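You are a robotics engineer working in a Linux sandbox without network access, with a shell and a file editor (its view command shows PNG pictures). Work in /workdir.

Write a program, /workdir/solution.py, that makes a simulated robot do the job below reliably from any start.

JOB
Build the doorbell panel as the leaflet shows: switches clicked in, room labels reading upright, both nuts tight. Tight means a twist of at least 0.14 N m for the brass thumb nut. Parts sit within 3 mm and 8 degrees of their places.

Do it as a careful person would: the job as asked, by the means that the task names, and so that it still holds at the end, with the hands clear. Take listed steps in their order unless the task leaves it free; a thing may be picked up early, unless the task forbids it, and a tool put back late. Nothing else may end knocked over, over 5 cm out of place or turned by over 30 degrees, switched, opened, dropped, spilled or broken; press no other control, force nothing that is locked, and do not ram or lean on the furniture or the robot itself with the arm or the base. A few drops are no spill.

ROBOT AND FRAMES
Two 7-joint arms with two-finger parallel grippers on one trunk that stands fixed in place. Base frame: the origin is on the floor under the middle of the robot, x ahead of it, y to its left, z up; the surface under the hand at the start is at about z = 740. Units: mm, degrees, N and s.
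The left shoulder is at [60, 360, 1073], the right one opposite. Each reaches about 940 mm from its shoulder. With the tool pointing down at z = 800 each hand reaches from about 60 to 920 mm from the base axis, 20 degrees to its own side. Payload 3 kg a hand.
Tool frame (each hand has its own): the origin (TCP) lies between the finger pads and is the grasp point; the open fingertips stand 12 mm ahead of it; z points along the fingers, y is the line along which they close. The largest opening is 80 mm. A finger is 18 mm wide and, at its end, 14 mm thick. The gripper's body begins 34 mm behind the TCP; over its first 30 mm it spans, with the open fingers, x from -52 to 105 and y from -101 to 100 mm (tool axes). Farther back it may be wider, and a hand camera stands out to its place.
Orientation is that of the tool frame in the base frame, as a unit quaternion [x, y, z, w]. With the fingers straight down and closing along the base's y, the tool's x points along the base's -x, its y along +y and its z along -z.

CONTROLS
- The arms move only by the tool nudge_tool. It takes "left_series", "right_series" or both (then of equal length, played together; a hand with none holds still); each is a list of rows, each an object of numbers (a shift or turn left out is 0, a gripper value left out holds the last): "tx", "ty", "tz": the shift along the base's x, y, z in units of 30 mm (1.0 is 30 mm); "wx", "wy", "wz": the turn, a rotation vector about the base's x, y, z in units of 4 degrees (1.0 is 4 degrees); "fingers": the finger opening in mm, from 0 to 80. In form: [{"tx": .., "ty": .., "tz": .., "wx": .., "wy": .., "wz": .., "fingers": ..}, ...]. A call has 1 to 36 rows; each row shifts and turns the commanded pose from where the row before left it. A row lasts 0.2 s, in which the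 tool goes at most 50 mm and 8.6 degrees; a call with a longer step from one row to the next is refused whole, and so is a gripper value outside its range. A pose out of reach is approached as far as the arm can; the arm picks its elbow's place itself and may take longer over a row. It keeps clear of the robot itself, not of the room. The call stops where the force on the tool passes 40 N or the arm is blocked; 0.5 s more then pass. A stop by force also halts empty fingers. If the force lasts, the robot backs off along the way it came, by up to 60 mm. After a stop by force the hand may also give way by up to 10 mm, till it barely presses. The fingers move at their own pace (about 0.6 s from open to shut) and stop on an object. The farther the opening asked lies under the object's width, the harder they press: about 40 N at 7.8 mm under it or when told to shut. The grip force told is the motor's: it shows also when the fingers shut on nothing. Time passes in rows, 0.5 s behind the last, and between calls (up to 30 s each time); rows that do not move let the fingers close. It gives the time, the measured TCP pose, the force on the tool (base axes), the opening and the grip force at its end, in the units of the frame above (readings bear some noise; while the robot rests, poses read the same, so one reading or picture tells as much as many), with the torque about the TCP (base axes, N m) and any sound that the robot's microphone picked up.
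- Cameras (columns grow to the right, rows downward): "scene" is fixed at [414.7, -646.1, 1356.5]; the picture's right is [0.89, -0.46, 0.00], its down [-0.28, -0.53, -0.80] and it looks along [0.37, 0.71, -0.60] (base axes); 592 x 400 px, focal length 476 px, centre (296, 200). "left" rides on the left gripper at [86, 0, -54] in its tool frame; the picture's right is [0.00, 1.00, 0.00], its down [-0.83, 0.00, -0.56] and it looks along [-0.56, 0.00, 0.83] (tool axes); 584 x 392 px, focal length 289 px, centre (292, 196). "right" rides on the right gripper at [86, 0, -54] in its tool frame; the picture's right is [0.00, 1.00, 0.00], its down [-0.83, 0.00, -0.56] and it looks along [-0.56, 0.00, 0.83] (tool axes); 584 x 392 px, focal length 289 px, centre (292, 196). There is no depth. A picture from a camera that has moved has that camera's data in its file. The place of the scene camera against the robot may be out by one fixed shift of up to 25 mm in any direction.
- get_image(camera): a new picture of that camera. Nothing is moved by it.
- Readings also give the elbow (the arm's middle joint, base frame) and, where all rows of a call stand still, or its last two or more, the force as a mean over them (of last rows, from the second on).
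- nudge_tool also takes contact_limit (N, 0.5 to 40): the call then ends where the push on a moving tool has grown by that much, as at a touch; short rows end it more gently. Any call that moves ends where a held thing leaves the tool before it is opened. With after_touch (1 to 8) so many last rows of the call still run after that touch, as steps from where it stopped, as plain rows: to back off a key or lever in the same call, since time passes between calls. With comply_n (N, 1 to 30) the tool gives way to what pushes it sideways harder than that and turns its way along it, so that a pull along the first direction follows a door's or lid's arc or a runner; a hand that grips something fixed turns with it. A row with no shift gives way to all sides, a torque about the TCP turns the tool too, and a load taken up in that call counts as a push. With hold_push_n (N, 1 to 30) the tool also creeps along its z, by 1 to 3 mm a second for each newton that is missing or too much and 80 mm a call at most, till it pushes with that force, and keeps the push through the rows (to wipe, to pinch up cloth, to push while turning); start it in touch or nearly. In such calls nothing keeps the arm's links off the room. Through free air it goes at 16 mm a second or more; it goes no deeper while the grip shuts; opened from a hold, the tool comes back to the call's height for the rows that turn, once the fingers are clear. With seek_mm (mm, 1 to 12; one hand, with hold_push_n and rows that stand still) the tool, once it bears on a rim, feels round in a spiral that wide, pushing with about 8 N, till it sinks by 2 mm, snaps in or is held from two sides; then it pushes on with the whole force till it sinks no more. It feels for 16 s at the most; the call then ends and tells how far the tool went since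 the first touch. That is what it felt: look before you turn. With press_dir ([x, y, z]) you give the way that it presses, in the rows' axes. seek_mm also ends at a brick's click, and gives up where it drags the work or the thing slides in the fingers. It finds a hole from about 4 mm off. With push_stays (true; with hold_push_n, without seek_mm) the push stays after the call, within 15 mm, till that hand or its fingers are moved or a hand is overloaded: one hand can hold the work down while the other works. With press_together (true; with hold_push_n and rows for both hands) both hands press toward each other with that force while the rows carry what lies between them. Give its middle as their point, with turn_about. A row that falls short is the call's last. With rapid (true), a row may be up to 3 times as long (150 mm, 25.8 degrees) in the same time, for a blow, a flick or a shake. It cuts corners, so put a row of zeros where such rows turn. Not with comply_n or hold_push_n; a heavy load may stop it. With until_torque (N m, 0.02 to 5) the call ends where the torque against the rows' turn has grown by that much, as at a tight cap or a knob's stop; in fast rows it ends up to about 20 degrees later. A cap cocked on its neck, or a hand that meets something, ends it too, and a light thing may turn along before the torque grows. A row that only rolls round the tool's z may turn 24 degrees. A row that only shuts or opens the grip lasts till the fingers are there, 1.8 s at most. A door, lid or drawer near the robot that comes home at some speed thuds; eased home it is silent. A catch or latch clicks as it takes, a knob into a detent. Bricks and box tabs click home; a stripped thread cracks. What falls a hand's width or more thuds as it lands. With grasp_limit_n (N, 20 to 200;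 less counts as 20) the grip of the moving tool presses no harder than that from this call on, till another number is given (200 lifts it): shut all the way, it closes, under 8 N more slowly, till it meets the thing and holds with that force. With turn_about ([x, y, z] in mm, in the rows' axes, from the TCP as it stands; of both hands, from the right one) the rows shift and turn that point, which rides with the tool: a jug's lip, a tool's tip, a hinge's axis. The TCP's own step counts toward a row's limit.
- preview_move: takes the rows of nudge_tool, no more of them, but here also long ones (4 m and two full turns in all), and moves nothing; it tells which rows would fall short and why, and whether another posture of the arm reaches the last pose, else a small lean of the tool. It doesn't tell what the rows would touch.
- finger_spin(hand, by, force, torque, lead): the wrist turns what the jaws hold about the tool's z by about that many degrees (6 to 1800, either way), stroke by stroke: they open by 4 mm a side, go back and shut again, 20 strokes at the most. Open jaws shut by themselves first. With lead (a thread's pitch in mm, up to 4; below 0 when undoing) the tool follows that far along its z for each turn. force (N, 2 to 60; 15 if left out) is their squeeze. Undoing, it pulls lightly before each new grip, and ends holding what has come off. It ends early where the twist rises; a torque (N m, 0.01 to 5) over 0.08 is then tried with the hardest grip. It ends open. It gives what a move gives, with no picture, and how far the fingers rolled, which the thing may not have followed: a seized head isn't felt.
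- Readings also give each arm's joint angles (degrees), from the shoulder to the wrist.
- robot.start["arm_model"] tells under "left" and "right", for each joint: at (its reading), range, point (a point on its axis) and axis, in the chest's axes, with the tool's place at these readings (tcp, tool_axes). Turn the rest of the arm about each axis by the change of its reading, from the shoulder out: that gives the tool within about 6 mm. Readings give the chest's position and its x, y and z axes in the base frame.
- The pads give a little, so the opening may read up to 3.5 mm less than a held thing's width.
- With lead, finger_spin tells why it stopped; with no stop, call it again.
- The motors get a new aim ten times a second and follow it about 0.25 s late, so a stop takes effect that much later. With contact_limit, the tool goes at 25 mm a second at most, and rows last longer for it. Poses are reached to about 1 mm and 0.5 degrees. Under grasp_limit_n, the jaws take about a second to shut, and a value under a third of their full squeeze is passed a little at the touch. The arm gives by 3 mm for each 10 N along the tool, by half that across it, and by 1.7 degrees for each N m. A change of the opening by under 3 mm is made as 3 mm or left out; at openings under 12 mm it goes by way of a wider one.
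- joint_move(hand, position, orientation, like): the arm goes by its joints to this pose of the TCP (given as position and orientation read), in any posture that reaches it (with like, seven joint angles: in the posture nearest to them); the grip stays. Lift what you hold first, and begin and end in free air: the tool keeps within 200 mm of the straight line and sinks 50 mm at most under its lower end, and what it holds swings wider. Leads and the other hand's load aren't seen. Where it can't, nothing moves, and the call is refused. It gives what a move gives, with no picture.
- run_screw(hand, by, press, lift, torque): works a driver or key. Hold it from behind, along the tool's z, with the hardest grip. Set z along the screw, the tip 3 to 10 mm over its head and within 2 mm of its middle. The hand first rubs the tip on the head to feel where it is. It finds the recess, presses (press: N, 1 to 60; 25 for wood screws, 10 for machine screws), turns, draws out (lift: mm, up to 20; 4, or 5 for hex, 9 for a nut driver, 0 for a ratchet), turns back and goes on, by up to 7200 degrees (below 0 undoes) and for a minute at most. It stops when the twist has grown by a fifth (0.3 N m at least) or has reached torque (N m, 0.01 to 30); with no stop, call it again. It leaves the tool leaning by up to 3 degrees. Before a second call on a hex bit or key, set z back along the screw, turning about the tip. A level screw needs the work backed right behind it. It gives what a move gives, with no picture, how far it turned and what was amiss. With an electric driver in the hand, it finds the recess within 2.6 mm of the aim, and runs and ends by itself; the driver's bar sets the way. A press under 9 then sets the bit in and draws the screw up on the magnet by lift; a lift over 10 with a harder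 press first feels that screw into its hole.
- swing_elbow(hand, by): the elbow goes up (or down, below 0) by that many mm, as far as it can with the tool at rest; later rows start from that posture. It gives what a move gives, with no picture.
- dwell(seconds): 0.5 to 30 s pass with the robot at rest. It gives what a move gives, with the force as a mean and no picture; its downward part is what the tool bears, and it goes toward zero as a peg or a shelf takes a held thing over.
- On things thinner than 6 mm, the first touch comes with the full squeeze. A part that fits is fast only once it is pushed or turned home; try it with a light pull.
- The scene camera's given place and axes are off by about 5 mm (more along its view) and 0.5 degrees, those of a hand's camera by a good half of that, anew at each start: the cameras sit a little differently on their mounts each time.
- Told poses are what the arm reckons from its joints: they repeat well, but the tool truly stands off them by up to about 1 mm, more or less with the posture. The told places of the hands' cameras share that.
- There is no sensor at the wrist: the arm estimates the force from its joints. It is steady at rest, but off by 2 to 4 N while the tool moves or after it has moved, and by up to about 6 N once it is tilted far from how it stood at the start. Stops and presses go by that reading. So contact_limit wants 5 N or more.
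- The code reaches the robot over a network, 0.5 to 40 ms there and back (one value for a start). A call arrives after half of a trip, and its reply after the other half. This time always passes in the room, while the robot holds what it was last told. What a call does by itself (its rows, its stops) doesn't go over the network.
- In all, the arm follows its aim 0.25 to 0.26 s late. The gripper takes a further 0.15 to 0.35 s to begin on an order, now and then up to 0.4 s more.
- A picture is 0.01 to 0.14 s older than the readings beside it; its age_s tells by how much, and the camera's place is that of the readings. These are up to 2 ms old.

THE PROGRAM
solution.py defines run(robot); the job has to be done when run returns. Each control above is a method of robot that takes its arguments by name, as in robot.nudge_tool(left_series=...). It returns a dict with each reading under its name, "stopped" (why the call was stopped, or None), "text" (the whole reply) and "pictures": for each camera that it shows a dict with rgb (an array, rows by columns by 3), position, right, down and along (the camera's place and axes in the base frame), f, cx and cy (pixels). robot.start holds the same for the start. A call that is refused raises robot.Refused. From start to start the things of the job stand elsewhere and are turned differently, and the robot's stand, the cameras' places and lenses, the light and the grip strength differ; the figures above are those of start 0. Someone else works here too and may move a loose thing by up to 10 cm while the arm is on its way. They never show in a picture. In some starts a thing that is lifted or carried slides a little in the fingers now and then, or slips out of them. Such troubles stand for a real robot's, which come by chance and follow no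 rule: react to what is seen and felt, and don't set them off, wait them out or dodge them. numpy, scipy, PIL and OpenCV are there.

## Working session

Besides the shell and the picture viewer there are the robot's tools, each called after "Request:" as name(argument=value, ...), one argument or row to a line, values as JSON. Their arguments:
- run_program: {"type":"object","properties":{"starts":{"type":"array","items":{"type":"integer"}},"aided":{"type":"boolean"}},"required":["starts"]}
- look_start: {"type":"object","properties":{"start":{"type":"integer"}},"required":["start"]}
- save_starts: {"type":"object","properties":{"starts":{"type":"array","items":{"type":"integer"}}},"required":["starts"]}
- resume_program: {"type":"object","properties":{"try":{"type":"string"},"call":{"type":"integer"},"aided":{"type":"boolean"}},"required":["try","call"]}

Start 0 reads:
clock: 0.0
left_position: [571.0, 226.6, 1081.6]
left_orientation: [0.0, 1.0, 0.0, -0.001]
left_ft_force: [0.0, 0.0, 0.0]
left_wrist_torque: [0.0, 0.0, 0.0]
left_gripper_width: 80.0
left_grip_force: 0.0
left_joint angles: [7.2, -3.7, 7.3, 121.3, 0.5, 62.4, 14.2]
left_elbow: [119.0, 341.9, 1394.1]
right_position: [619.6, -252.3, 1082.8]
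right_orientation: [0.0, 1.0, 0.0, 0.0]
right_ft_force: [0.0, 0.0, 0.0]
right_wrist_torque: [0.0, 0.0, 0.0]
right_gripper_width: 80.0
right_grip_force: 0.1
right_joint angles: [6.1, 3.3, 4.9, 112.7, -0.3, 64.0, 11.1]
right_elbow: [159.0, -342.0, 1384.1]
chest position: [0.1, 0.0, 1072.9]
chest axes: [[1.0, 0.0004, 0.0], [-0.0004, 1.0, 0.0], [0.0, 0.0, 1.0]]
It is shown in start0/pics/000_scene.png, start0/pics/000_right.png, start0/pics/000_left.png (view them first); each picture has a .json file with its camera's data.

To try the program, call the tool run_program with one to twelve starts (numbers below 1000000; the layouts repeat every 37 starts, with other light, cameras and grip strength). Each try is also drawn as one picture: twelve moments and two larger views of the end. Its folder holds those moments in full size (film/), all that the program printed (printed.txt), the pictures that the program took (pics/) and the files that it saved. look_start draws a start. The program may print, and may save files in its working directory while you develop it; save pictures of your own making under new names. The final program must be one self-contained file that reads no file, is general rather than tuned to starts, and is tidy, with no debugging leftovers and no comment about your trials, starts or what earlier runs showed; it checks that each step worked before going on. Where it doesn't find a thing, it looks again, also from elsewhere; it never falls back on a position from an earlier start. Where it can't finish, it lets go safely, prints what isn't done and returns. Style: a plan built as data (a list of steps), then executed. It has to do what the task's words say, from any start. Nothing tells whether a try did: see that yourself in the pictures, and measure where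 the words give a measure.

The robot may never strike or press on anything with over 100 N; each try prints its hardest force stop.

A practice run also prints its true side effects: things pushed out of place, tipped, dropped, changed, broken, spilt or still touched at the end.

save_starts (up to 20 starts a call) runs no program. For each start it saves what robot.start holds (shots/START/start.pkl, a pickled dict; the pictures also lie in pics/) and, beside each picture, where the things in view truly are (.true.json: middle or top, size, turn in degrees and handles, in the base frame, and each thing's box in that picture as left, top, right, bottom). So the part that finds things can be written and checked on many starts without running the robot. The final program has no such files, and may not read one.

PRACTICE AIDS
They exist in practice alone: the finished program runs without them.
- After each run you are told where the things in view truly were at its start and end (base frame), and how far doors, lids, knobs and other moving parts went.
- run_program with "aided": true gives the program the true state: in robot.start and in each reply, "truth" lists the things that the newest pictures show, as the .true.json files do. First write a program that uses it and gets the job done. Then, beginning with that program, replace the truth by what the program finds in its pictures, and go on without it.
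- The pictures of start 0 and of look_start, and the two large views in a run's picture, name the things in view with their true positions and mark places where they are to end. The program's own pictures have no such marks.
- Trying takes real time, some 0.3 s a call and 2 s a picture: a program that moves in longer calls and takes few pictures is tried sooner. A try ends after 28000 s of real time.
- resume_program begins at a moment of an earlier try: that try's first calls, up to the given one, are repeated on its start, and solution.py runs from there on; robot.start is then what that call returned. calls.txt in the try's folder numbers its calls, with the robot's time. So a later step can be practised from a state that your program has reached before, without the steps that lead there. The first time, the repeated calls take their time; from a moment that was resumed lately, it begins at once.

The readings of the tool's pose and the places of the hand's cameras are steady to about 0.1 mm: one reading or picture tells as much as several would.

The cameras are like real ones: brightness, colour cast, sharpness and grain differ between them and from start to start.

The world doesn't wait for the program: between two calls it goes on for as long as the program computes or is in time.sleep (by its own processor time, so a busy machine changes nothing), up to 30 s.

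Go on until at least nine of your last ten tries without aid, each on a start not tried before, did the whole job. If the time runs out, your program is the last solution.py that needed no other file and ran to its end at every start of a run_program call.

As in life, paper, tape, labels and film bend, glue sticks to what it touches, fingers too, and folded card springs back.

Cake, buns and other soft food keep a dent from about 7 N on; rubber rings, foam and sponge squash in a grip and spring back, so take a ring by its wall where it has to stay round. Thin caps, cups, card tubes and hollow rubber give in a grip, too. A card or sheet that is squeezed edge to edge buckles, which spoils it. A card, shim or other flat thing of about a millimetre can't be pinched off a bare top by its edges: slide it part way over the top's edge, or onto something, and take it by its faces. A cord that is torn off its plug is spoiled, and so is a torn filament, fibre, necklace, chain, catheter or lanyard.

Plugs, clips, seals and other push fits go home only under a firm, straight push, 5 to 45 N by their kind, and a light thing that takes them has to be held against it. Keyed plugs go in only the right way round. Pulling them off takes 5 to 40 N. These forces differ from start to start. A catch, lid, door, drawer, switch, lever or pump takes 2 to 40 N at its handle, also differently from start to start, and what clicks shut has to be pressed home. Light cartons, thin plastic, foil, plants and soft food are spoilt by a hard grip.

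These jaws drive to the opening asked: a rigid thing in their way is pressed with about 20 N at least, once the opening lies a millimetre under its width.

```bash
cd /workdir; ls -laR . | head -50; nproc; free -g; python3 -c "import cv2, scipy, numpy, PIL; print(cv2.__version__, scipy.__version__, numpy.__version__, PIL.__version__)"; for f in start0/pics/*.json; do echo $f; cat $f; echo; done
```

```text
.:
total 16
drwxr-xr-x  4 agent agent 4096 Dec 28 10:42 .
drwxr-xr-x 22 root  root  4096 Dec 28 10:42 ..
drwxr-xr-x  2 agent agent 4096 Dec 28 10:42 pics
drwxr-xr-x  3 agent agent 4096 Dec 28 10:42 start0

./pics:
total 8
drwxr-xr-x 2 agent agent 4096 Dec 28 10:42 .
drwxr-xr-x 4 agent agent 4096 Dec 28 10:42 ..

./start0:
total 12
drwxr-xr-x 3 agent agent 4096 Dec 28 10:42 .
drwxr-xr-x 4 agent agent 4096 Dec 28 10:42 ..
drwxr-xr-x 2 agent agent 4096 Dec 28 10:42 pics

./start0/pics:
total 976
drwxr-xr-x 2 agent agent   4096 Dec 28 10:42 .
drwxr-xr-x 3 agent agent   4096 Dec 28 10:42 ..
-rw-r--r-- 1 agent agent    195 Jan  1  1970 000_left.json
-rw-r--r-- 1 agent agent 293443 Jan  1  1970 000_left.png
-rw-r--r-- 1 agent agent    192 Jan  1  1970 000_right.json
-rw-r--r-- 1 agent agent 309846 Jan  1  1970 000_right.png
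-rw-r--r-- 1 agent agent    197 Jan  1  1970 000_scene.json
-rw-r--r-- 1 agent agent 371947 Jan  1  1970 000_scene.png
2
               total        used        free      shared  buff/cache   available
Mem:               3           0           3           0           0           3
Swap:              0           0           0
4.12.0 1.16.1 2.3.5 12.3.0
start0/pics/000_left.json
{"position": [485.4, 227.6, 1136.2], "right": [0.0002, 1.0, -0.0002], "down": [0.8268, -0.0001, 0.5626], "along": [0.5626, -0.0003, -0.8268], "f": 288.8, "cx": 292.0, "cy": 196.0, "age_s": 0.026}
start0/pics/000_right.json
{"position": [533.7, -251.6, 1137.3], "right": [0.0, 1.0, -0.0005], "down": [0.8259, 0.0002, 0.5639], "along": [0.5639, -0.0005, -0.8259], "f": 288.8, "cx": 292.0, "cy": 196.0, "age_s": 0.049}
start0/pics/000_scene.json
{"position": [414.7, -646.1, 1356.5], "right": [0.8855, -0.4647, 0.0], "down": [-0.2806, -0.5346, -0.7972], "along": [0.3705, 0.7059, -0.6038], "f": 475.8, "cx": 296.0, "cy": 200.0, "age_s": 0.071}
```

View /workdir/start0/pics/000_scene.png

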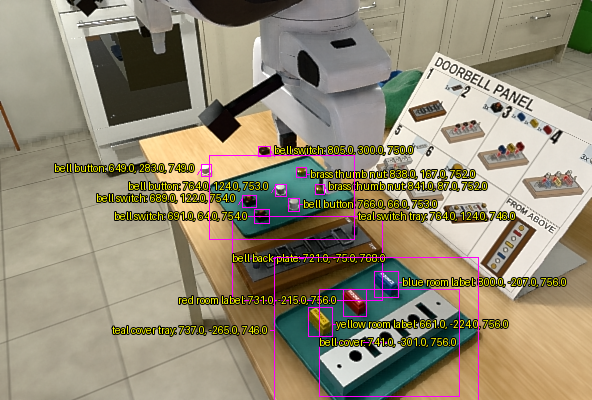

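View /workdir/start0/pics/000_right.png

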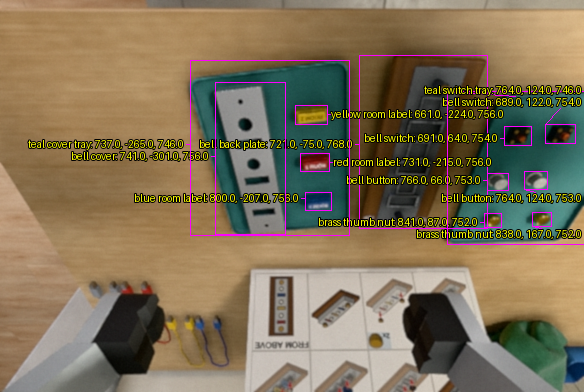

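View /workdir/start0/pics/000_left.png

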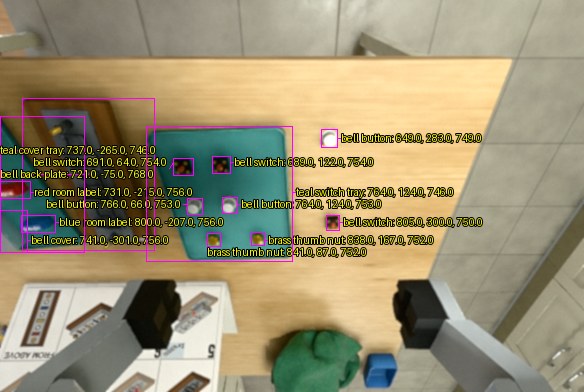

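Request:
save_starts(
  starts=[0,1,2,3,4,5,6,7,8,9,10,11],
)

```text
shots/0: start.pkl, pics/000_scene.true.json, pics/000_right.true.json, pics/000_left.true.json
shots/1: start.pkl, pics/000_scene.true.json, pics/000_right.true.json, pics/000_left.true.json
shots/2: start.pkl, pics/000_scene.true.json, pics/000_right.true.json, pics/000_left.true.json
shots/3: start.pkl, pics/000_scene.true.json, pics/000_right.true.json, pics/000_left.true.json
shots/4: start.pkl, pics/000_scene.true.json, pics/000_right.true.json, pics/000_left.true.json
shots/5: start.pkl, pics/000_scene.true.json, pics/000_right.true.json, pics/000_left.true.json
shots/6: start.pkl, pics/000_scene.true.json, pics/000_right.true.json, pics/000_left.true.json
shots/7: start.pkl, pics/000_scene.true.json, pics/000_right.true.json, pics/000_left.true.json
shots/8: start.pkl, pics/000_scene.true.json, pics/000_right.true.json, pics/000_left.true.json
shots/9: start.pkl, pics/000_scene.true.json, pics/000_right.true.json, pics/000_left.true.json
shots/10: start.pkl, pics/000_scene.true.json, pics/000_right.true.json, pics/000_left.true.json
shots/11: start.pkl, pics/000_scene.true.json, pics/000_right.true.json, pics/000_left.true.json
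```

```bash
cd /workdir; ls -R shots/0; cat shots/0/pics/000_scene.true.json; echo; python3 -c "
import pickle
d=pickle.load(open('shots/0/start.pkl','rb'))
for k,v in d.items():
    if k=='pictures':
        for c,p in v.items(): print(c,{a:(b if a!='rgb' else b.shape) for a,b in p.items()})
    else: print(k,':',v)
"
```

```text
shots/0:
pics
start.pkl

shots/0/pics:
000_left.json
000_left.png
000_left.true.json
000_right.json
000_right.png
000_right.true.json
000_scene.json
000_scene.png
000_scene.true.json
{"time_s": 0.0, "things": [{"name": "bell back plate", "centre": [721.0, -75.0, 768.0], "size": [110.0, 256.0, 55.0], "yaw": -92.0, "tilt": 0, "foot_top_z": [740.0, 795.0], "box": [232, 216, 382, 300]}, {"name": "bell button", "centre": [649.0, 283.0, 749.0], "size": [23.0, 23.0, 19.0], "yaw": -17.0, "tilt": 0, "foot_top_z": [740.0, 759.0], "box": [201, 164, 211, 176]}, {"name": "red room label", "centre": [731.0, -215.0, 756.0], "size": [40.0, 16.0, 24.0], "yaw": -83.0, "tilt": 0, "foot_top_z": [744.0, 768.0], "box": [343, 289, 366, 316]}, {"name": "bell button", "centre": [764.0, 124.0, 753.0], "size": [23.0, 23.0, 19.0], "yaw": 92.0, "tilt": 0, "foot_top_z": [744.0, 763.0], "box": [275, 184, 286, 196]}, {"name": "yellow room label", "centre": [661.0, -224.0, 756.0], "size": [40.0, 16.0, 24.0], "yaw": -83.0, "tilt": 0, "foot_top_z": [744.0, 768.0], "box": [308, 307, 332, 336]}, {"name": "bell button", "centre": [766.0, 66.0, 753.0], "size": [23.0, 23.0, 19.0], "yaw": 92.0, "tilt": 0, "foot_top_z": [744.0, 763.0], "box": [288, 198, 299, 211]}, {"name": "blue room label", "centre": [800.0, -207.0, 756.0], "size": [40.0, 16.0, 24.0], "yaw": -83.0, "tilt": 0, "foot_top_z": [744.0, 768.0], "box": [374, 271, 398, 297]}, {"name": "bell cover", "centre": [741.0, -301.0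, 756.0], "size": [56.0, 230.0, 24.0], "yaw": -83.0, "tilt": 0, "foot_top_z": [744.0, 768.0], "box": [319, 289, 459, 396]}, {"name": "bell switch", "centre": [805.0, 300.0, 750.0], "size": [22.0, 22.0, 20.0], "yaw": 94.0, "tilt": 0, "foot_top_z": [740.0, 760.0], "box": [258, 146, 270, 156]}, {"name": "bell switch", "centre": [689.0, 122.0, 754.0], "size": [22.0, 22.0, 20.0], "yaw": -88.0, "tilt": 0, "foot_top_z": [744.0, 764.0], "box": [242, 195, 256, 207]}, {"name": "bell switch", "centre": [691.0, 64.0, 754.0], "size": [22.0, 22.0, 20.0], "yaw": -88.0, "tilt": 0, "foot_top_z": [744.0, 764.0], "box": [254, 209, 269, 223]}, {"name": "brass thumb nut", "centre": [838.0, 167.0, 752.0], "size": [22.0, 22.0, 16.0], "yaw": 92.0, "tilt": 0, "foot_top_z": [744.0, 760.0], "box": [296, 167, 306, 177]}, {"name": "brass thumb nut", "centre": [841.0, 87.0, 752.0], "size": [22.0, 22.0, 16.0], "yaw": 92.0, "tilt": 0, "foot_top_z": [744.0, 760.0], "box": [315, 184, 324, 194]}, {"name": "teal cover tray", "centre": [737.0, -265.0, 746.0], "size": [200.0, 260.0, 12.0], "yaw": -83.0, "tilt": 0, "foot_top_z": [740.0, 752.0], "box": [274, 257, 478, 400]}, {"name": "teal switch tray", "centre": [764.0, 124.0, 746.0], "size": [200.0, 260.0, 12.0], "yaw": -88.0, "tilt": 0, "foot_top_z": [740.0, 752.0], "box": [209, 155, 354, 239]}]}
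stopped : None
text : clock: 0.0
left_position: [571.0, 226.6, 1081.6]
left_orientation: [0.0, 1.0, 0.0, -0.001]
left_ft_force: [0.0, 0.0, 0.0]
left_wrist_torque: [0.0, 0.0, 0.0]
left_gripper_width: 80.0
left_grip_force: 0.0
left_joint angles: [7.2, -3.7, 7.3, 121.3, 0.5, 62.4, 14.2]
left_elbow: [119.0, 341.9, 1394.1]
right_position: [619.6, -252.3, 1082.8]
right_orientation: [0.0, 1.0, 0.0, 0.0]
right_ft_force: [0.0, 0.0, 0.0]
right_wrist_torque: [0.0, 0.0, 0.0]
right_gripper_width: 80.0
right_grip_force: 0.1
right_joint angles: [6.1, 3.3, 4.9, 112.7, -0.3, 64.0, 11.1]
right_elbow: [159.0, -342.0, 1384.1]
chest position: [0.1, 0.0, 1072.9]
chest axes: [[1.0, 0.0004, 0.0], [-0.0004, 1.0, 0.0], [0.0, 0.0, 1.0]]
clock : 0.0
left_position : [571.0, 226.6, 1081.6]
left_orientation : [0.0, 1.0, 0.0, -0.001]
left_ft_force : [0.0, 0.0, 0.0]
left_wrist_torque : [0.0, 0.0, 0.0]
left_gripper_width : 80.0
left_grip_force : 0.0
left_joint angles : [7.2, -3.7, 7.3, 121.3, 0.5, 62.4, 14.2]
left_elbow : [119.0, 341.9, 1394.1]
right_position : [619.6, -252.3, 1082.8]
right_orientation : [0.0, 1.0, 0.0, 0.0]
right_ft_force : [0.0, 0.0, 0.0]
right_wrist_torque : [0.0, 0.0, 0.0]
right_gripper_width : 80.0
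right_grip_force : 0.1
right_joint angles : [6.1, 3.3, 4.9, 112.7, -0.3, 64.0, 11.1]
right_elbow : [159.0, -342.0, 1384.1]
chest position : [0.1, 0.0, 1072.9]
chest axes : [[1.0, 0.0004, 0.0], [-0.0004, 1.0, 0.0], [0.0, 0.0, 1.0]]
scene {'position': array([ 414.7, -646.1, 1356.5]), 'right': array([ 0.8855, -0.4647,  0.    ]), 'down': array([-0.2806, -0.5346, -0.7972]), 'along': array([ 0.3705,  0.7059, -0.6038]), 'f': 475.8, 'cx': 296.0, 'cy': 200.0, 'age_s': 0.071, 'rgb': (400, 592, 3)}
right {'position': array([ 533.7, -251.6, 1137.3]), 'right': array([ 0.e+00,  1.e+00, -5.e-04]), 'down': array([8.259e-01, 2.000e-04, 5.639e-01]), 'along': array([ 5.639e-01, -5.000e-04, -8.259e-01]), 'f': 288.8, 'cx': 292.0, 'cy': 196.0, 'age_s': 0.049, 'rgb': (392, 584, 3)}
left {'position': array([ 485.4,  227.6, 1136.2]), 'right': array([ 2.e-04,  1.e+00, -2.e-04]), 'down': array([ 8.268e-01, -1.000e-04,  5.626e-01]), 'along': array([ 5.626e-01, -3.000e-04, -8.268e-01]), 'f': 288.8, 'cx': 292.0, 'cy': 196.0, 'age_s': 0.026, 'rgb': (392, 584, 3)}
arm_model : {'left': {'at': [7.2, -3.73, 7.32, 121.35, 0.53, 62.42, 14.22], 'range': [[-164.0, 164.0], [-99.0, 99.0], [-164.0, 164.0], [6.0, 174.0], [-164.0, 164.0], [-33.0, 179.0], [-209.0, 119.0]], 'point': [[60.0, 360.0, 0.0], [60.0, 360.0, 0.0], [39.6, 362.6, 315.3], [119.3, 341.9, 320.7], [485.9, 248.0, 215.6], [485.9, 248.0, 215.6], [571.1, 226.3, 108.5]], 'axis': [[0.0, 0.0, -1.0], [0.1253, 0.9921, 0.0], [0.0646, -0.0082, -0.9979], [0.2505, 0.9681, 0.0083], [-0.8586, 0.2182, 0.464], [0.2463, 0.9692, 0.0], [0.001, -0.0003, 1.0]], 'slides': [False, False, False, False, False, False, False], 'tcp': [571.0, 226.3, 8.5], 'tool_axes': [[-1.0, 0.0006, 0.001], [0.0006, 1.0, 0.0003], [-0.001, 0.0003, -1.0]]}, 'right': {'at': [6.08, 3.25, 4.87,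 112.71, -0.31, 64.01, 11.1], 'range': [[-164.0, 164.0], [-99.0, 99.0], [-164.0, 164.0], [6.0, 174.0], [-164.0, 164.0], [-33.0, 179.0], [-209.0, 119.0]], 'point': [[60.0, -360.0, 0.0], [60.0, -360.0, 0.0], [77.8, -358.1, 315.5], [158.7, -342.4, 310.8], [533.1, -269.6, 217.0], [533.1, -269.6, 217.0], [619.5, -252.6, 110.1]], 'axis': [[0.0, 0.0, 1.0], [-0.1059, 0.9944, 0.0], [0.0564, 0.006, 0.9984], [-0.1899, 0.9818, 0.0048], [0.8824, 0.1728, -0.4375], [-0.1922, 0.9814, -0.0001], [0.0008, 0.0001, -1.0]], 'slides': [False, False, False, False, False, False, False], 'tcp': [619.6, -252.6, 10.1], 'tool_axes': [[-1.0, 0.0003, -0.0008], [0.0003, 1.0, 0.0001], [0.0008, 0.0001, -1.0]]}}
```

```bash
cd /workdir; mkdir -p v; cat > mont.py <<'E'
import sys,cv2,numpy as np
def mont(files,out,cols=3,scale=1.0,labels=None):
    ims=[cv2.imread(f) if isinstance(f,str) else f for f in files]
    h=max(i.shape[0] for i in ims);w=max(i.shape[1] for i in ims)
    rows=(len(ims)+cols-1)//cols
    M=np.zeros((rows*h,cols*w,3),np.uint8)
    for k,i in enumerate(ims):
        i=i.copy()
        if labels: cv2.putText(i,str(labels[k]),(3,14),0,0.5,(0,255,255),1)
        M[(k//cols)*h:(k//cols)*h+i.shape[0],(k%cols)*w:(k%cols)*w+i.shape[1]]=i
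    if scale!=1: M=cv2.resize(M,None,fx=scale,fy=scale,interpolation=cv2.INTER_CUBIC if scale>1 else cv2.INTER_AREA)
    cv2.imwrite(out,M)
if __name__=='__main__':
    mont(sys.argv[4:],sys.argv[1],int(sys.argv[2]),float(sys.argv[3]))
E
python3 mont.py v/a.png 3 1 shots/{0,1,2,3,4,5,6,7,8,9,10,11}/pics/000_scene.png
python3 -c "
import cv2
i=cv2.imread('shots/0/pics/000_scene.png')[40:320,370:592]
cv2.imwrite('v/b.png',cv2.resize(i,None,fx=4,fy=4,interpolation=cv2.INTER_CUBIC))"
```

```text
(no output)
```

View /workdir/v/a.png

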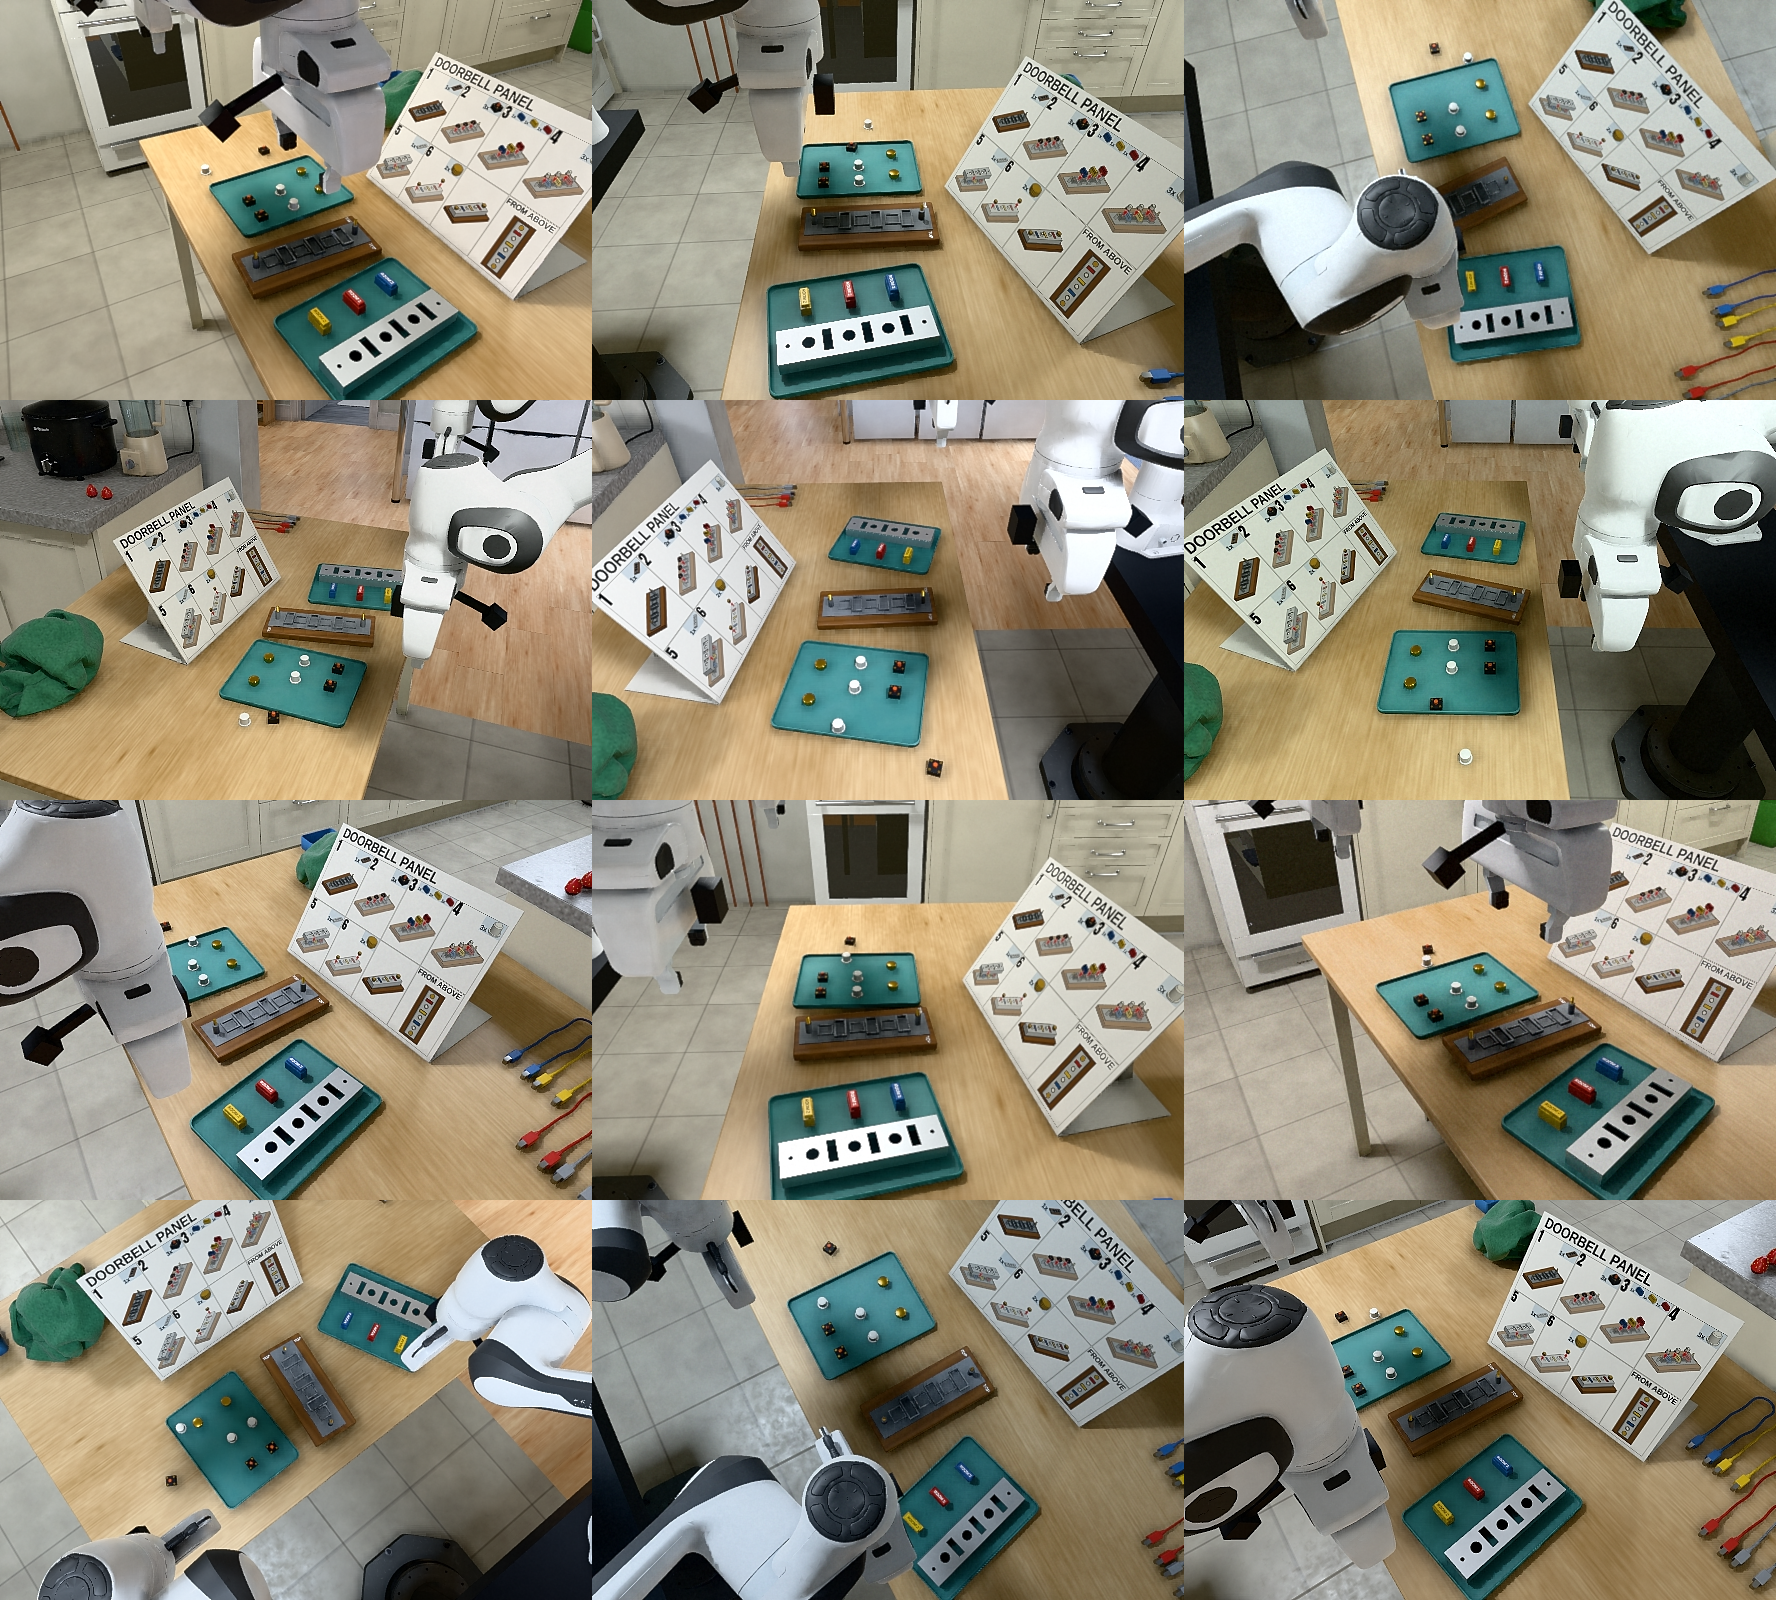

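View /workdir/v/b.png

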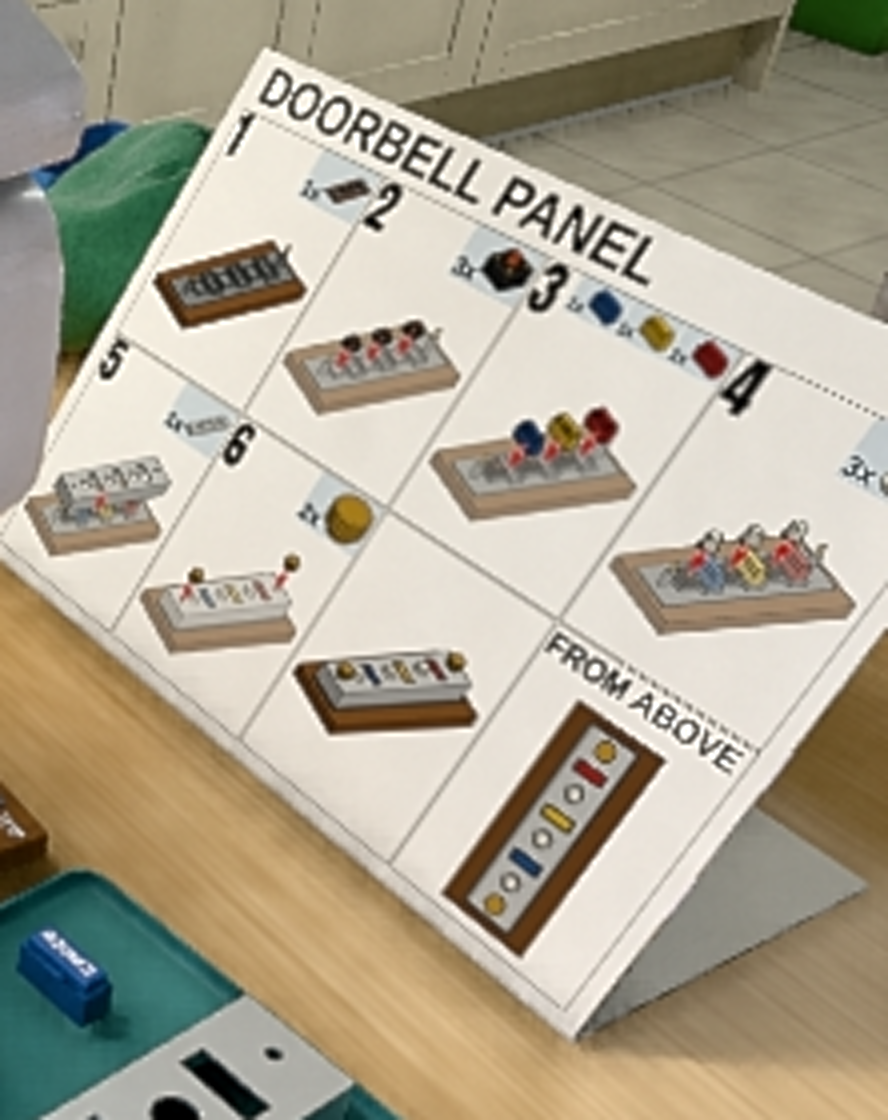

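Request:
save_starts(
  starts=[12,13,14,15,16,17,18,19,20,21,22,23,24,25,26,27,28,29,30,31],
)

```text
shots/12: start.pkl, pics/000_scene.true.json, pics/000_right.true.json, pics/000_left.true.json
shots/13: start.pkl, pics/000_scene.true.json, pics/000_right.true.json, pics/000_left.true.json
shots/14: start.pkl, pics/000_scene.true.json, pics/000_right.true.json, pics/000_left.true.json
shots/15: start.pkl, pics/000_scene.true.json, pics/000_right.true.json, pics/000_left.true.json
shots/16: start.pkl, pics/000_scene.true.json, pics/000_right.true.json, pics/000_left.true.json
shots/17: start.pkl, pics/000_scene.true.json, pics/000_right.true.json, pics/000_left.true.json
shots/18: start.pkl, pics/000_scene.true.json, pics/000_right.true.json, pics/000_left.true.json
shots/19: start.pkl, pics/000_scene.true.json, pics/000_right.true.json, pics/000_left.true.json
shots/20: start.pkl, pics/000_scene.true.json, pics/000_right.true.json, pics/000_left.true.json
shots/21: start.pkl, pics/000_scene.true.json, pics/000_right.true.json, pics/000_left.true.json
shots/22: start.pkl, pics/000_scene.true.json, pics/000_right.true.json, pics/000_left.true.json
shots/23: start.pkl, pics/000_scene.true.json, pics/000_right.true.json, pics/000_left.true.json
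shots/24: start.pkl, pics/000_scene.true.json, pics/000_right.true.json, pics/000_left.true.json
shots/25: start.pkl, pics/000_scene.true.json, pics/000_right.true.json, pics/000_left.true.json
shots/26: start.pkl, pics/000_scene.true.json, pics/000_right.true.json, pics/000_left.true.json
shots/27: start.pkl, pics/000_scene.true.json, pics/000_right.true.json, pics/000_left.true.json
shots/28: start.pkl, pics/000_scene.true.json, pics/000_right.true.json, pics/000_left.true.json
shots/29: start.pkl, pics/000_scene.true.json, pics/000_right.true.json, pics/000_left.true.json
shots/30: start.pkl, pics/000_scene.true.json, pics/000_right.true.json, pics/000_left.true.json
shots/31: start.pkl, pics/000_scene.true.json, pics/000_right.true.json, pics/000_left.true.json
```

Request:
save_starts(
  starts=[32,33,34,35,36,37,38,39],
)

```text
shots/32: start.pkl, pics/000_scene.true.json, pics/000_right.true.json, pics/000_left.true.json
shots/33: start.pkl, pics/000_scene.true.json, pics/000_right.true.json, pics/000_left.true.json
shots/34: start.pkl, pics/000_scene.true.json, pics/000_right.true.json, pics/000_left.true.json
shots/35: start.pkl, pics/000_scene.true.json, pics/000_right.true.json, pics/000_left.true.json
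shots/36: start.pkl, pics/000_scene.true.json, pics/000_right.true.json, pics/000_left.true.json
shots/37: start.pkl, pics/000_scene.true.json, pics/000_right.true.json, pics/000_left.true.json
shots/38: start.pkl, pics/000_scene.true.json, pics/000_right.true.json, pics/000_left.true.json
shots/39: start.pkl, pics/000_scene.true.json, pics/000_right.true.json, pics/000_left.true.json
```

Request:
look_start(
  start=1,
)

```text
clock: 0.0
left_position: [550.4, 237.8, 1032.6]
left_orientation: [0.0, 1.0, 0.0, 0.001]
left_ft_force: [0.0, 0.0, 0.0]
left_wrist_torque: [0.0, 0.0, 0.0]
left_gripper_width: 80.0
left_grip_force: 0.0
left_joint angles: [6.8, -4.7, 7.2, 130.2, 0.7, 54.4, 13.5]
left_elbow: [114.0, 343.0, 1394.9]
right_position: [670.0, -199.6, 1041.7]
right_orientation: [0.001, 1.0, 0.0, 0.001]
right_ft_force: [0.0, 0.0, 0.0]
right_wrist_torque: [0.0, 0.0, 0.0]
right_gripper_width: 80.0
right_grip_force: 0.0
right_joint angles: [10.4, 15.6, 4.7, 102.3, -1.5, 62.1, 15.8]
right_elbow: [221.1, -322.9, 1355.2]
chest position: [0.2, -0.1, 1072.7]
chest axes: [[1.0, 0.0004, 0.0], [-0.0004, 1.0, 0.0], [0.0, 0.0, 1.0]]
pictures: runs/004_start1/pics/000_scene.png, runs/004_start1/pics/000_right.png, runs/004_start1/pics/000_left.png
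```

```bash
cd /workdir; cat > stats.py <<'E'
import json,pickle,numpy as np,collections
R=collections.defaultdict(list)
for s in range(40):
    th={}
    for c in ['scene','left','right']:
        for t in json.load(open(f'shots/{s}/pics/000_{c}.true.json'))['things']:
            th[(t['name'],tuple(t['centre']))]=t
    d=pickle.load(open(f'shots/{s}/start.pkl','rb'))
    o=f"{s} L{np.round(d['left_position']).astype(int)} R{np.round(d['right_position']).astype(int)} f {d['pictures']['left']['f']:.0f} {d['pictures']['right']['f']:.0f} {d['pictures']['left']['rgb'].shape[:2]} n={len(th)}"
    for (n,c),t in sorted(th.items()):
        R[n].append(list(c)+[t['yaw'],t['tilt']]+t['size'])
        if n in('bell back plate','bell cover','red room label'): o+=f" | {n.split()[-2 if 'label' not in n else 0]} {int(c[0])},{int(c[1])},{int(c[2])} y{t['yaw']:.0f}"
    print(o)
for n,v in R.items():
    v=np.array(v);print(n,len(v),v.min(0),v.max(0))
E
python3 stats.py
```

```text
0 L[ 571  227 1082] R[ 620 -252 1083] f 289 289 (392, 584) n=15 | back 721,-75,768 y-92 | bell 741,-301,756 y-83 | red 731,-215,756 y-83
1 L[ 550  238 1033] R[ 670 -200 1042] f 289 289 (392, 584) n=15 | back 759,-28,768 y-90 | bell 734,-284,756 y-82 | red 722,-198,756 y-82
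2 L[ 557  243 1083] R[ 626 -188 1025] f 289 289 (392, 584) n=15 | back 705,-49,768 y99 | bell 733,-308,756 y-98 | red 745,-223,756 y-98
3 L[544 237 989] R[ 591 -306 1059] f 289 289 (392, 584) n=15 | back 805,-75,768 y-80 | bell 764,-327,756 y-81 | red 750,-242,756 y-81
4 L[ 524  159 1062] R[ 620 -264 1072] f 289 289 (392, 584) n=15 | back 750,-93,768 y92 | bell 717,-375,756 y-106 | red 741,-293,756 y-106
5 L[ 533  275 1003] R[ 474 -216 1012] f 289 289 (392, 584) n=15 | back 712,-43,768 y73 | bell 704,-325,756 y-100 | red 720,-241,756 y-100
6 L[ 496  295 1002] R[ 556 -255 1004] f 289 289 (392, 584) n=15 | back 804,-40,768 y-86 | bell 743,-292,756 y-76 | red 722,-209,756 y-76
7 L[ 596  336 1062] R[ 580 -195 1059] f 289 289 (392, 584) n=15 | back 761,35,768 y-85 | bell 762,-227,756 y-79 | red 746,-142,756 y-79
8 L[ 551  166 1052] R[ 622 -250 1078] f 289 289 (392, 584) n=15 | back 758,-79,768 y-92 | bell 769,-327,756 y-77 | red 749,-243,756 y-77
9 L[ 597  359 1064] R[ 610 -232  990] f 289 289 (392, 584) n=15 | back 738,-24,768 y-96 | bell 786,-312,756 y-64 | red 748,-235,756 y-64
10 L[ 564  228 1029] R[ 585 -194 1016] f 289 289 (392, 584) n=15 | back 781,-57,768 y-88 | bell 729,-322,756 y-75 | red 706,-239,756 y-75
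11 L[ 631  226 1048] R[ 535 -257 1042] f 289 289 (392, 584) n=15 | back 813,-38,768 y-92 | bell 749,-295,756 y-83 | red 738,-210,756 y-83
12 L[457 283 992] R[ 492 -169 1006] f 289 289 (392, 584) n=15 | back 715,8,768 y73 | bell 761,-281,756 y-81 | red 747,-196,756 y-81
13 L[568 302 988] R[ 633 -110 1042] f 289 289 (392, 584) n=15 | back 792,59,768 y-96 | bell 691,-196,756 y-90 | red 691,-110,756 y-90
14 L[ 595  278 1072] R[ 640 -245 1046] f 289 289 (392, 584) n=15 | back 794,-40,768 y-96 | bell 718,-276,756 y-91 | red 720,-190,756 y-91
15 L[ 612  184 1007] R[ 593 -317 1059] f 289 289 (392, 584) n=15 | back 726,-92,768 y86 | bell 721,-322,756 y-96 | red 730,-236,756 y-96
16 L[ 499  277 1056] R[ 530 -185 1017] f 289 289 (392, 584) n=15 | back 795,-30,768 y-96 | bell 756,-315,756 y-85 | red 749,-229,756 y-85
17 L[ 493  395 1078] R[ 676 -171 1077] f 289 289 (392, 584) n=15 | back 769,64,768 y-93 | bell 774,-179,756 y-76 | red 754,-95,756 y-76
18 L[ 546  284 1072] R[ 609 -287 1044] f 289 289 (392, 584) n=15 | back 776,-53,768 y-82 | bell 739,-333,756 y-97 | red 749,-248,756 y-97
19 L[ 596  356 1037] R[ 643 -247 1073] f 289 289 (392, 584) n=15 | back 773,36,768 y-85 | bell 735,-231,756 y-85 | red 728,-145,756 y-85
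20 L[ 522  321 1069] R[ 624 -254 1044] f 289 289 (392, 584) n=15 | back 774,17,768 y-103 | bell 734,-238,756 y-89 | red 733,-152,756 y-89
21 L[607 296 999] R[ 480 -186 1063] f 289 289 (392, 584) n=15 | back 757,-45,768 y78 | bell 739,-310,756 y-97 | red 749,-224,756 y-97
22 L[ 558  280 1030] R[ 642 -265 1087] f 289 289 (392, 584) n=15 | back 741,-37,768 y-104 | bell 741,-282,756 y-90 | red 742,-196,756 y-90
23 L[ 483  340 1049] R[ 573 -146 1019] f 289 289 (392, 584) n=15 | back 731,36,768 y96 | bell 716,-225,756 y-81 | red 703,-140,756 y-81
24 L[634 268 987] R[ 456 -254 1091] f 289 289 (392, 584) n=14 | back 738,-111,768 y-87 | bell 743,-374,756 y-93 | red 747,-288,756 y-93
25 L[ 317  691 1003] R[ 625 -142 1005] f 289 289 (392, 584) n=14 | back 791,51,768 y-80 | bell 732,-205,756 y-92 | red 736,-119,756 y-92
26 L[501 208 985] R[ 482 -312 1088] f 289 289 (392, 584) n=15 | back 697,-113,768 y-89 | bell 705,-360,756 y-98 | red 716,-275,756 y-98
27 L[ 554  233 1030] R[ 465 -284  987] f 289 289 (392, 584) n=15 | back 766,-137,768 y-98 | bell 729,-415,756 y-73 | red 704,-333,756 y-73
28 L[ 500  365 1030] R[ 578 -108  998] f 289 289 (392, 584) n=15 | back 782,53,768 y82 | bell 728,-213,756 y-89 | red 726,-127,756 y-89
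29 L[ 532  275 1032] R[ 510 -135 1074] f 289 289 (392, 584) n=15 | back 759,-29,768 y-95 | bell 724,-251,756 y-88 | red 722,-165,756 y-88
30 L[ 599  242 1040] R[ 603 -259  985] f 289 289 (392, 584) n=15 | back 789,-52,768 y-94 | bell 745,-332,756 y-79 | red 728,-248,756 y-79
31 L[ 606  208 1090] R[ 619 -262 1065] f 289 289 (392, 584) n=15 | back 737,-102,768 y89 | bell 792,-378,756 y-58 | red 746,-305,756 y-58
32 L[ 512  206 1048] R[ 560 -190 1044] f 289 289 (392, 584) n=15 | back 807,-21,768 y-93 | bell 725,-280,756 y-76 | red 705,-197,756 y-76
33 L[ 622  217 1040] R[ 430 -286 1041] f 289 289 (392, 584) n=15 | back 756,-152,768 y-76 | bell 759,-412,756 y-82 | red 747,-327,756 y-82
34 L[ 313  695 1001] R[ 480  -68 1040] f 289 289 (392, 584) n=14 | back 807,86,768 y-94 | bell 740,-229,756 y-73 | red 714,-147,756 y-73
35 L[ 461  235 1051] R[ 559 -233 1069] f 289 289 (392, 584) n=15 | back 752,-12,768 y89 | bell 724,-256,756 y-95 | red 731,-170,756 y-95
36 L[ 583  229 1070] R[ 510 -154 1013] f 289 289 (392, 584) n=15 | back 799,-12,768 y-94 | bell 741,-286,756 y-78 | red 723,-202,756 y-78
37 L[532 260 986] R[ 623 -233 1013] f 289 289 (392, 584) n=15 | back 721,-75,768 y-92 | bell 741,-301,756 y-83 | red 731,-215,756 y-83
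38 L[ 496  300 1077] R[ 584 -178 1080] f 289 289 (392, 584) n=15 | back 759,-28,768 y-90 | bell 734,-284,756 y-82 | red 722,-198,756 y-82
39 L[ 556  202 1076] R[ 640 -213 1061] f 289 289 (392, 584) n=15 | back 705,-48,768 y99 | bell 733,-308,756 y-98 | red 745,-223,756 y-98
bell back plate 40 [ 697. -152.  768. -104.    0.  110.  256.   55.] [813.  86. 768.  99.   0. 110. 256.  55.]
bell button 120 [ 637.   12.  749. -166.    0.   23.   23.   19.] [852. 413. 753. 155.   0.  23.  23.  19.]
bell cover 40 [ 691. -415.  756. -106.    0.   56.  230.   24.] [ 792. -179.  756.  -58.    0.   56.  230.   24.]
bell switch 120 [ 635.   12.  750. -177.    0.   22.   22.   20.] [836. 440. 754. 176.   0.  22.  22.  20.]
blue room label 40 [ 761. -317.  756. -106.    0.   40.   16.   24.] [822. -79. 756. -58.   0.  40.  16.  24.]
brass thumb nut 80 [806.  30. 752.  81.   0.  22.  22.  16.] [870. 313. 752.  92.   0.  22.  22.  16.]
red room label 40 [ 691. -333.  756. -106.    0.   40.   16.   24.] [754. -95. 756. -58.   0.  40.  16.  24.]
teal cover tray 39 [ 691. -381.  746. -106.    0.  200.  260.   12.] [ 773. -144.  746.  -58.    0.  200.  260.   12.]
teal switch tray 38 [731.  70. 746. -99.   0. 200. 260.  12.] [795. 270. 746. -88.   0. 200. 260.  12.]
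yellow room label 40 [ 621. -353.  756. -106.    0.   40.   16.   24.] [ 687. -110.  756.  -58.    0.   40.   16.   24.]
```

```bash
cd /workdir; python3 mont.py v/a.png 4 0.8 shots/{12,13,14,15,16,17,18,19,20,21,22,23,24,25,26,27}/pics/000_right.png
```

```text
(no output)
```

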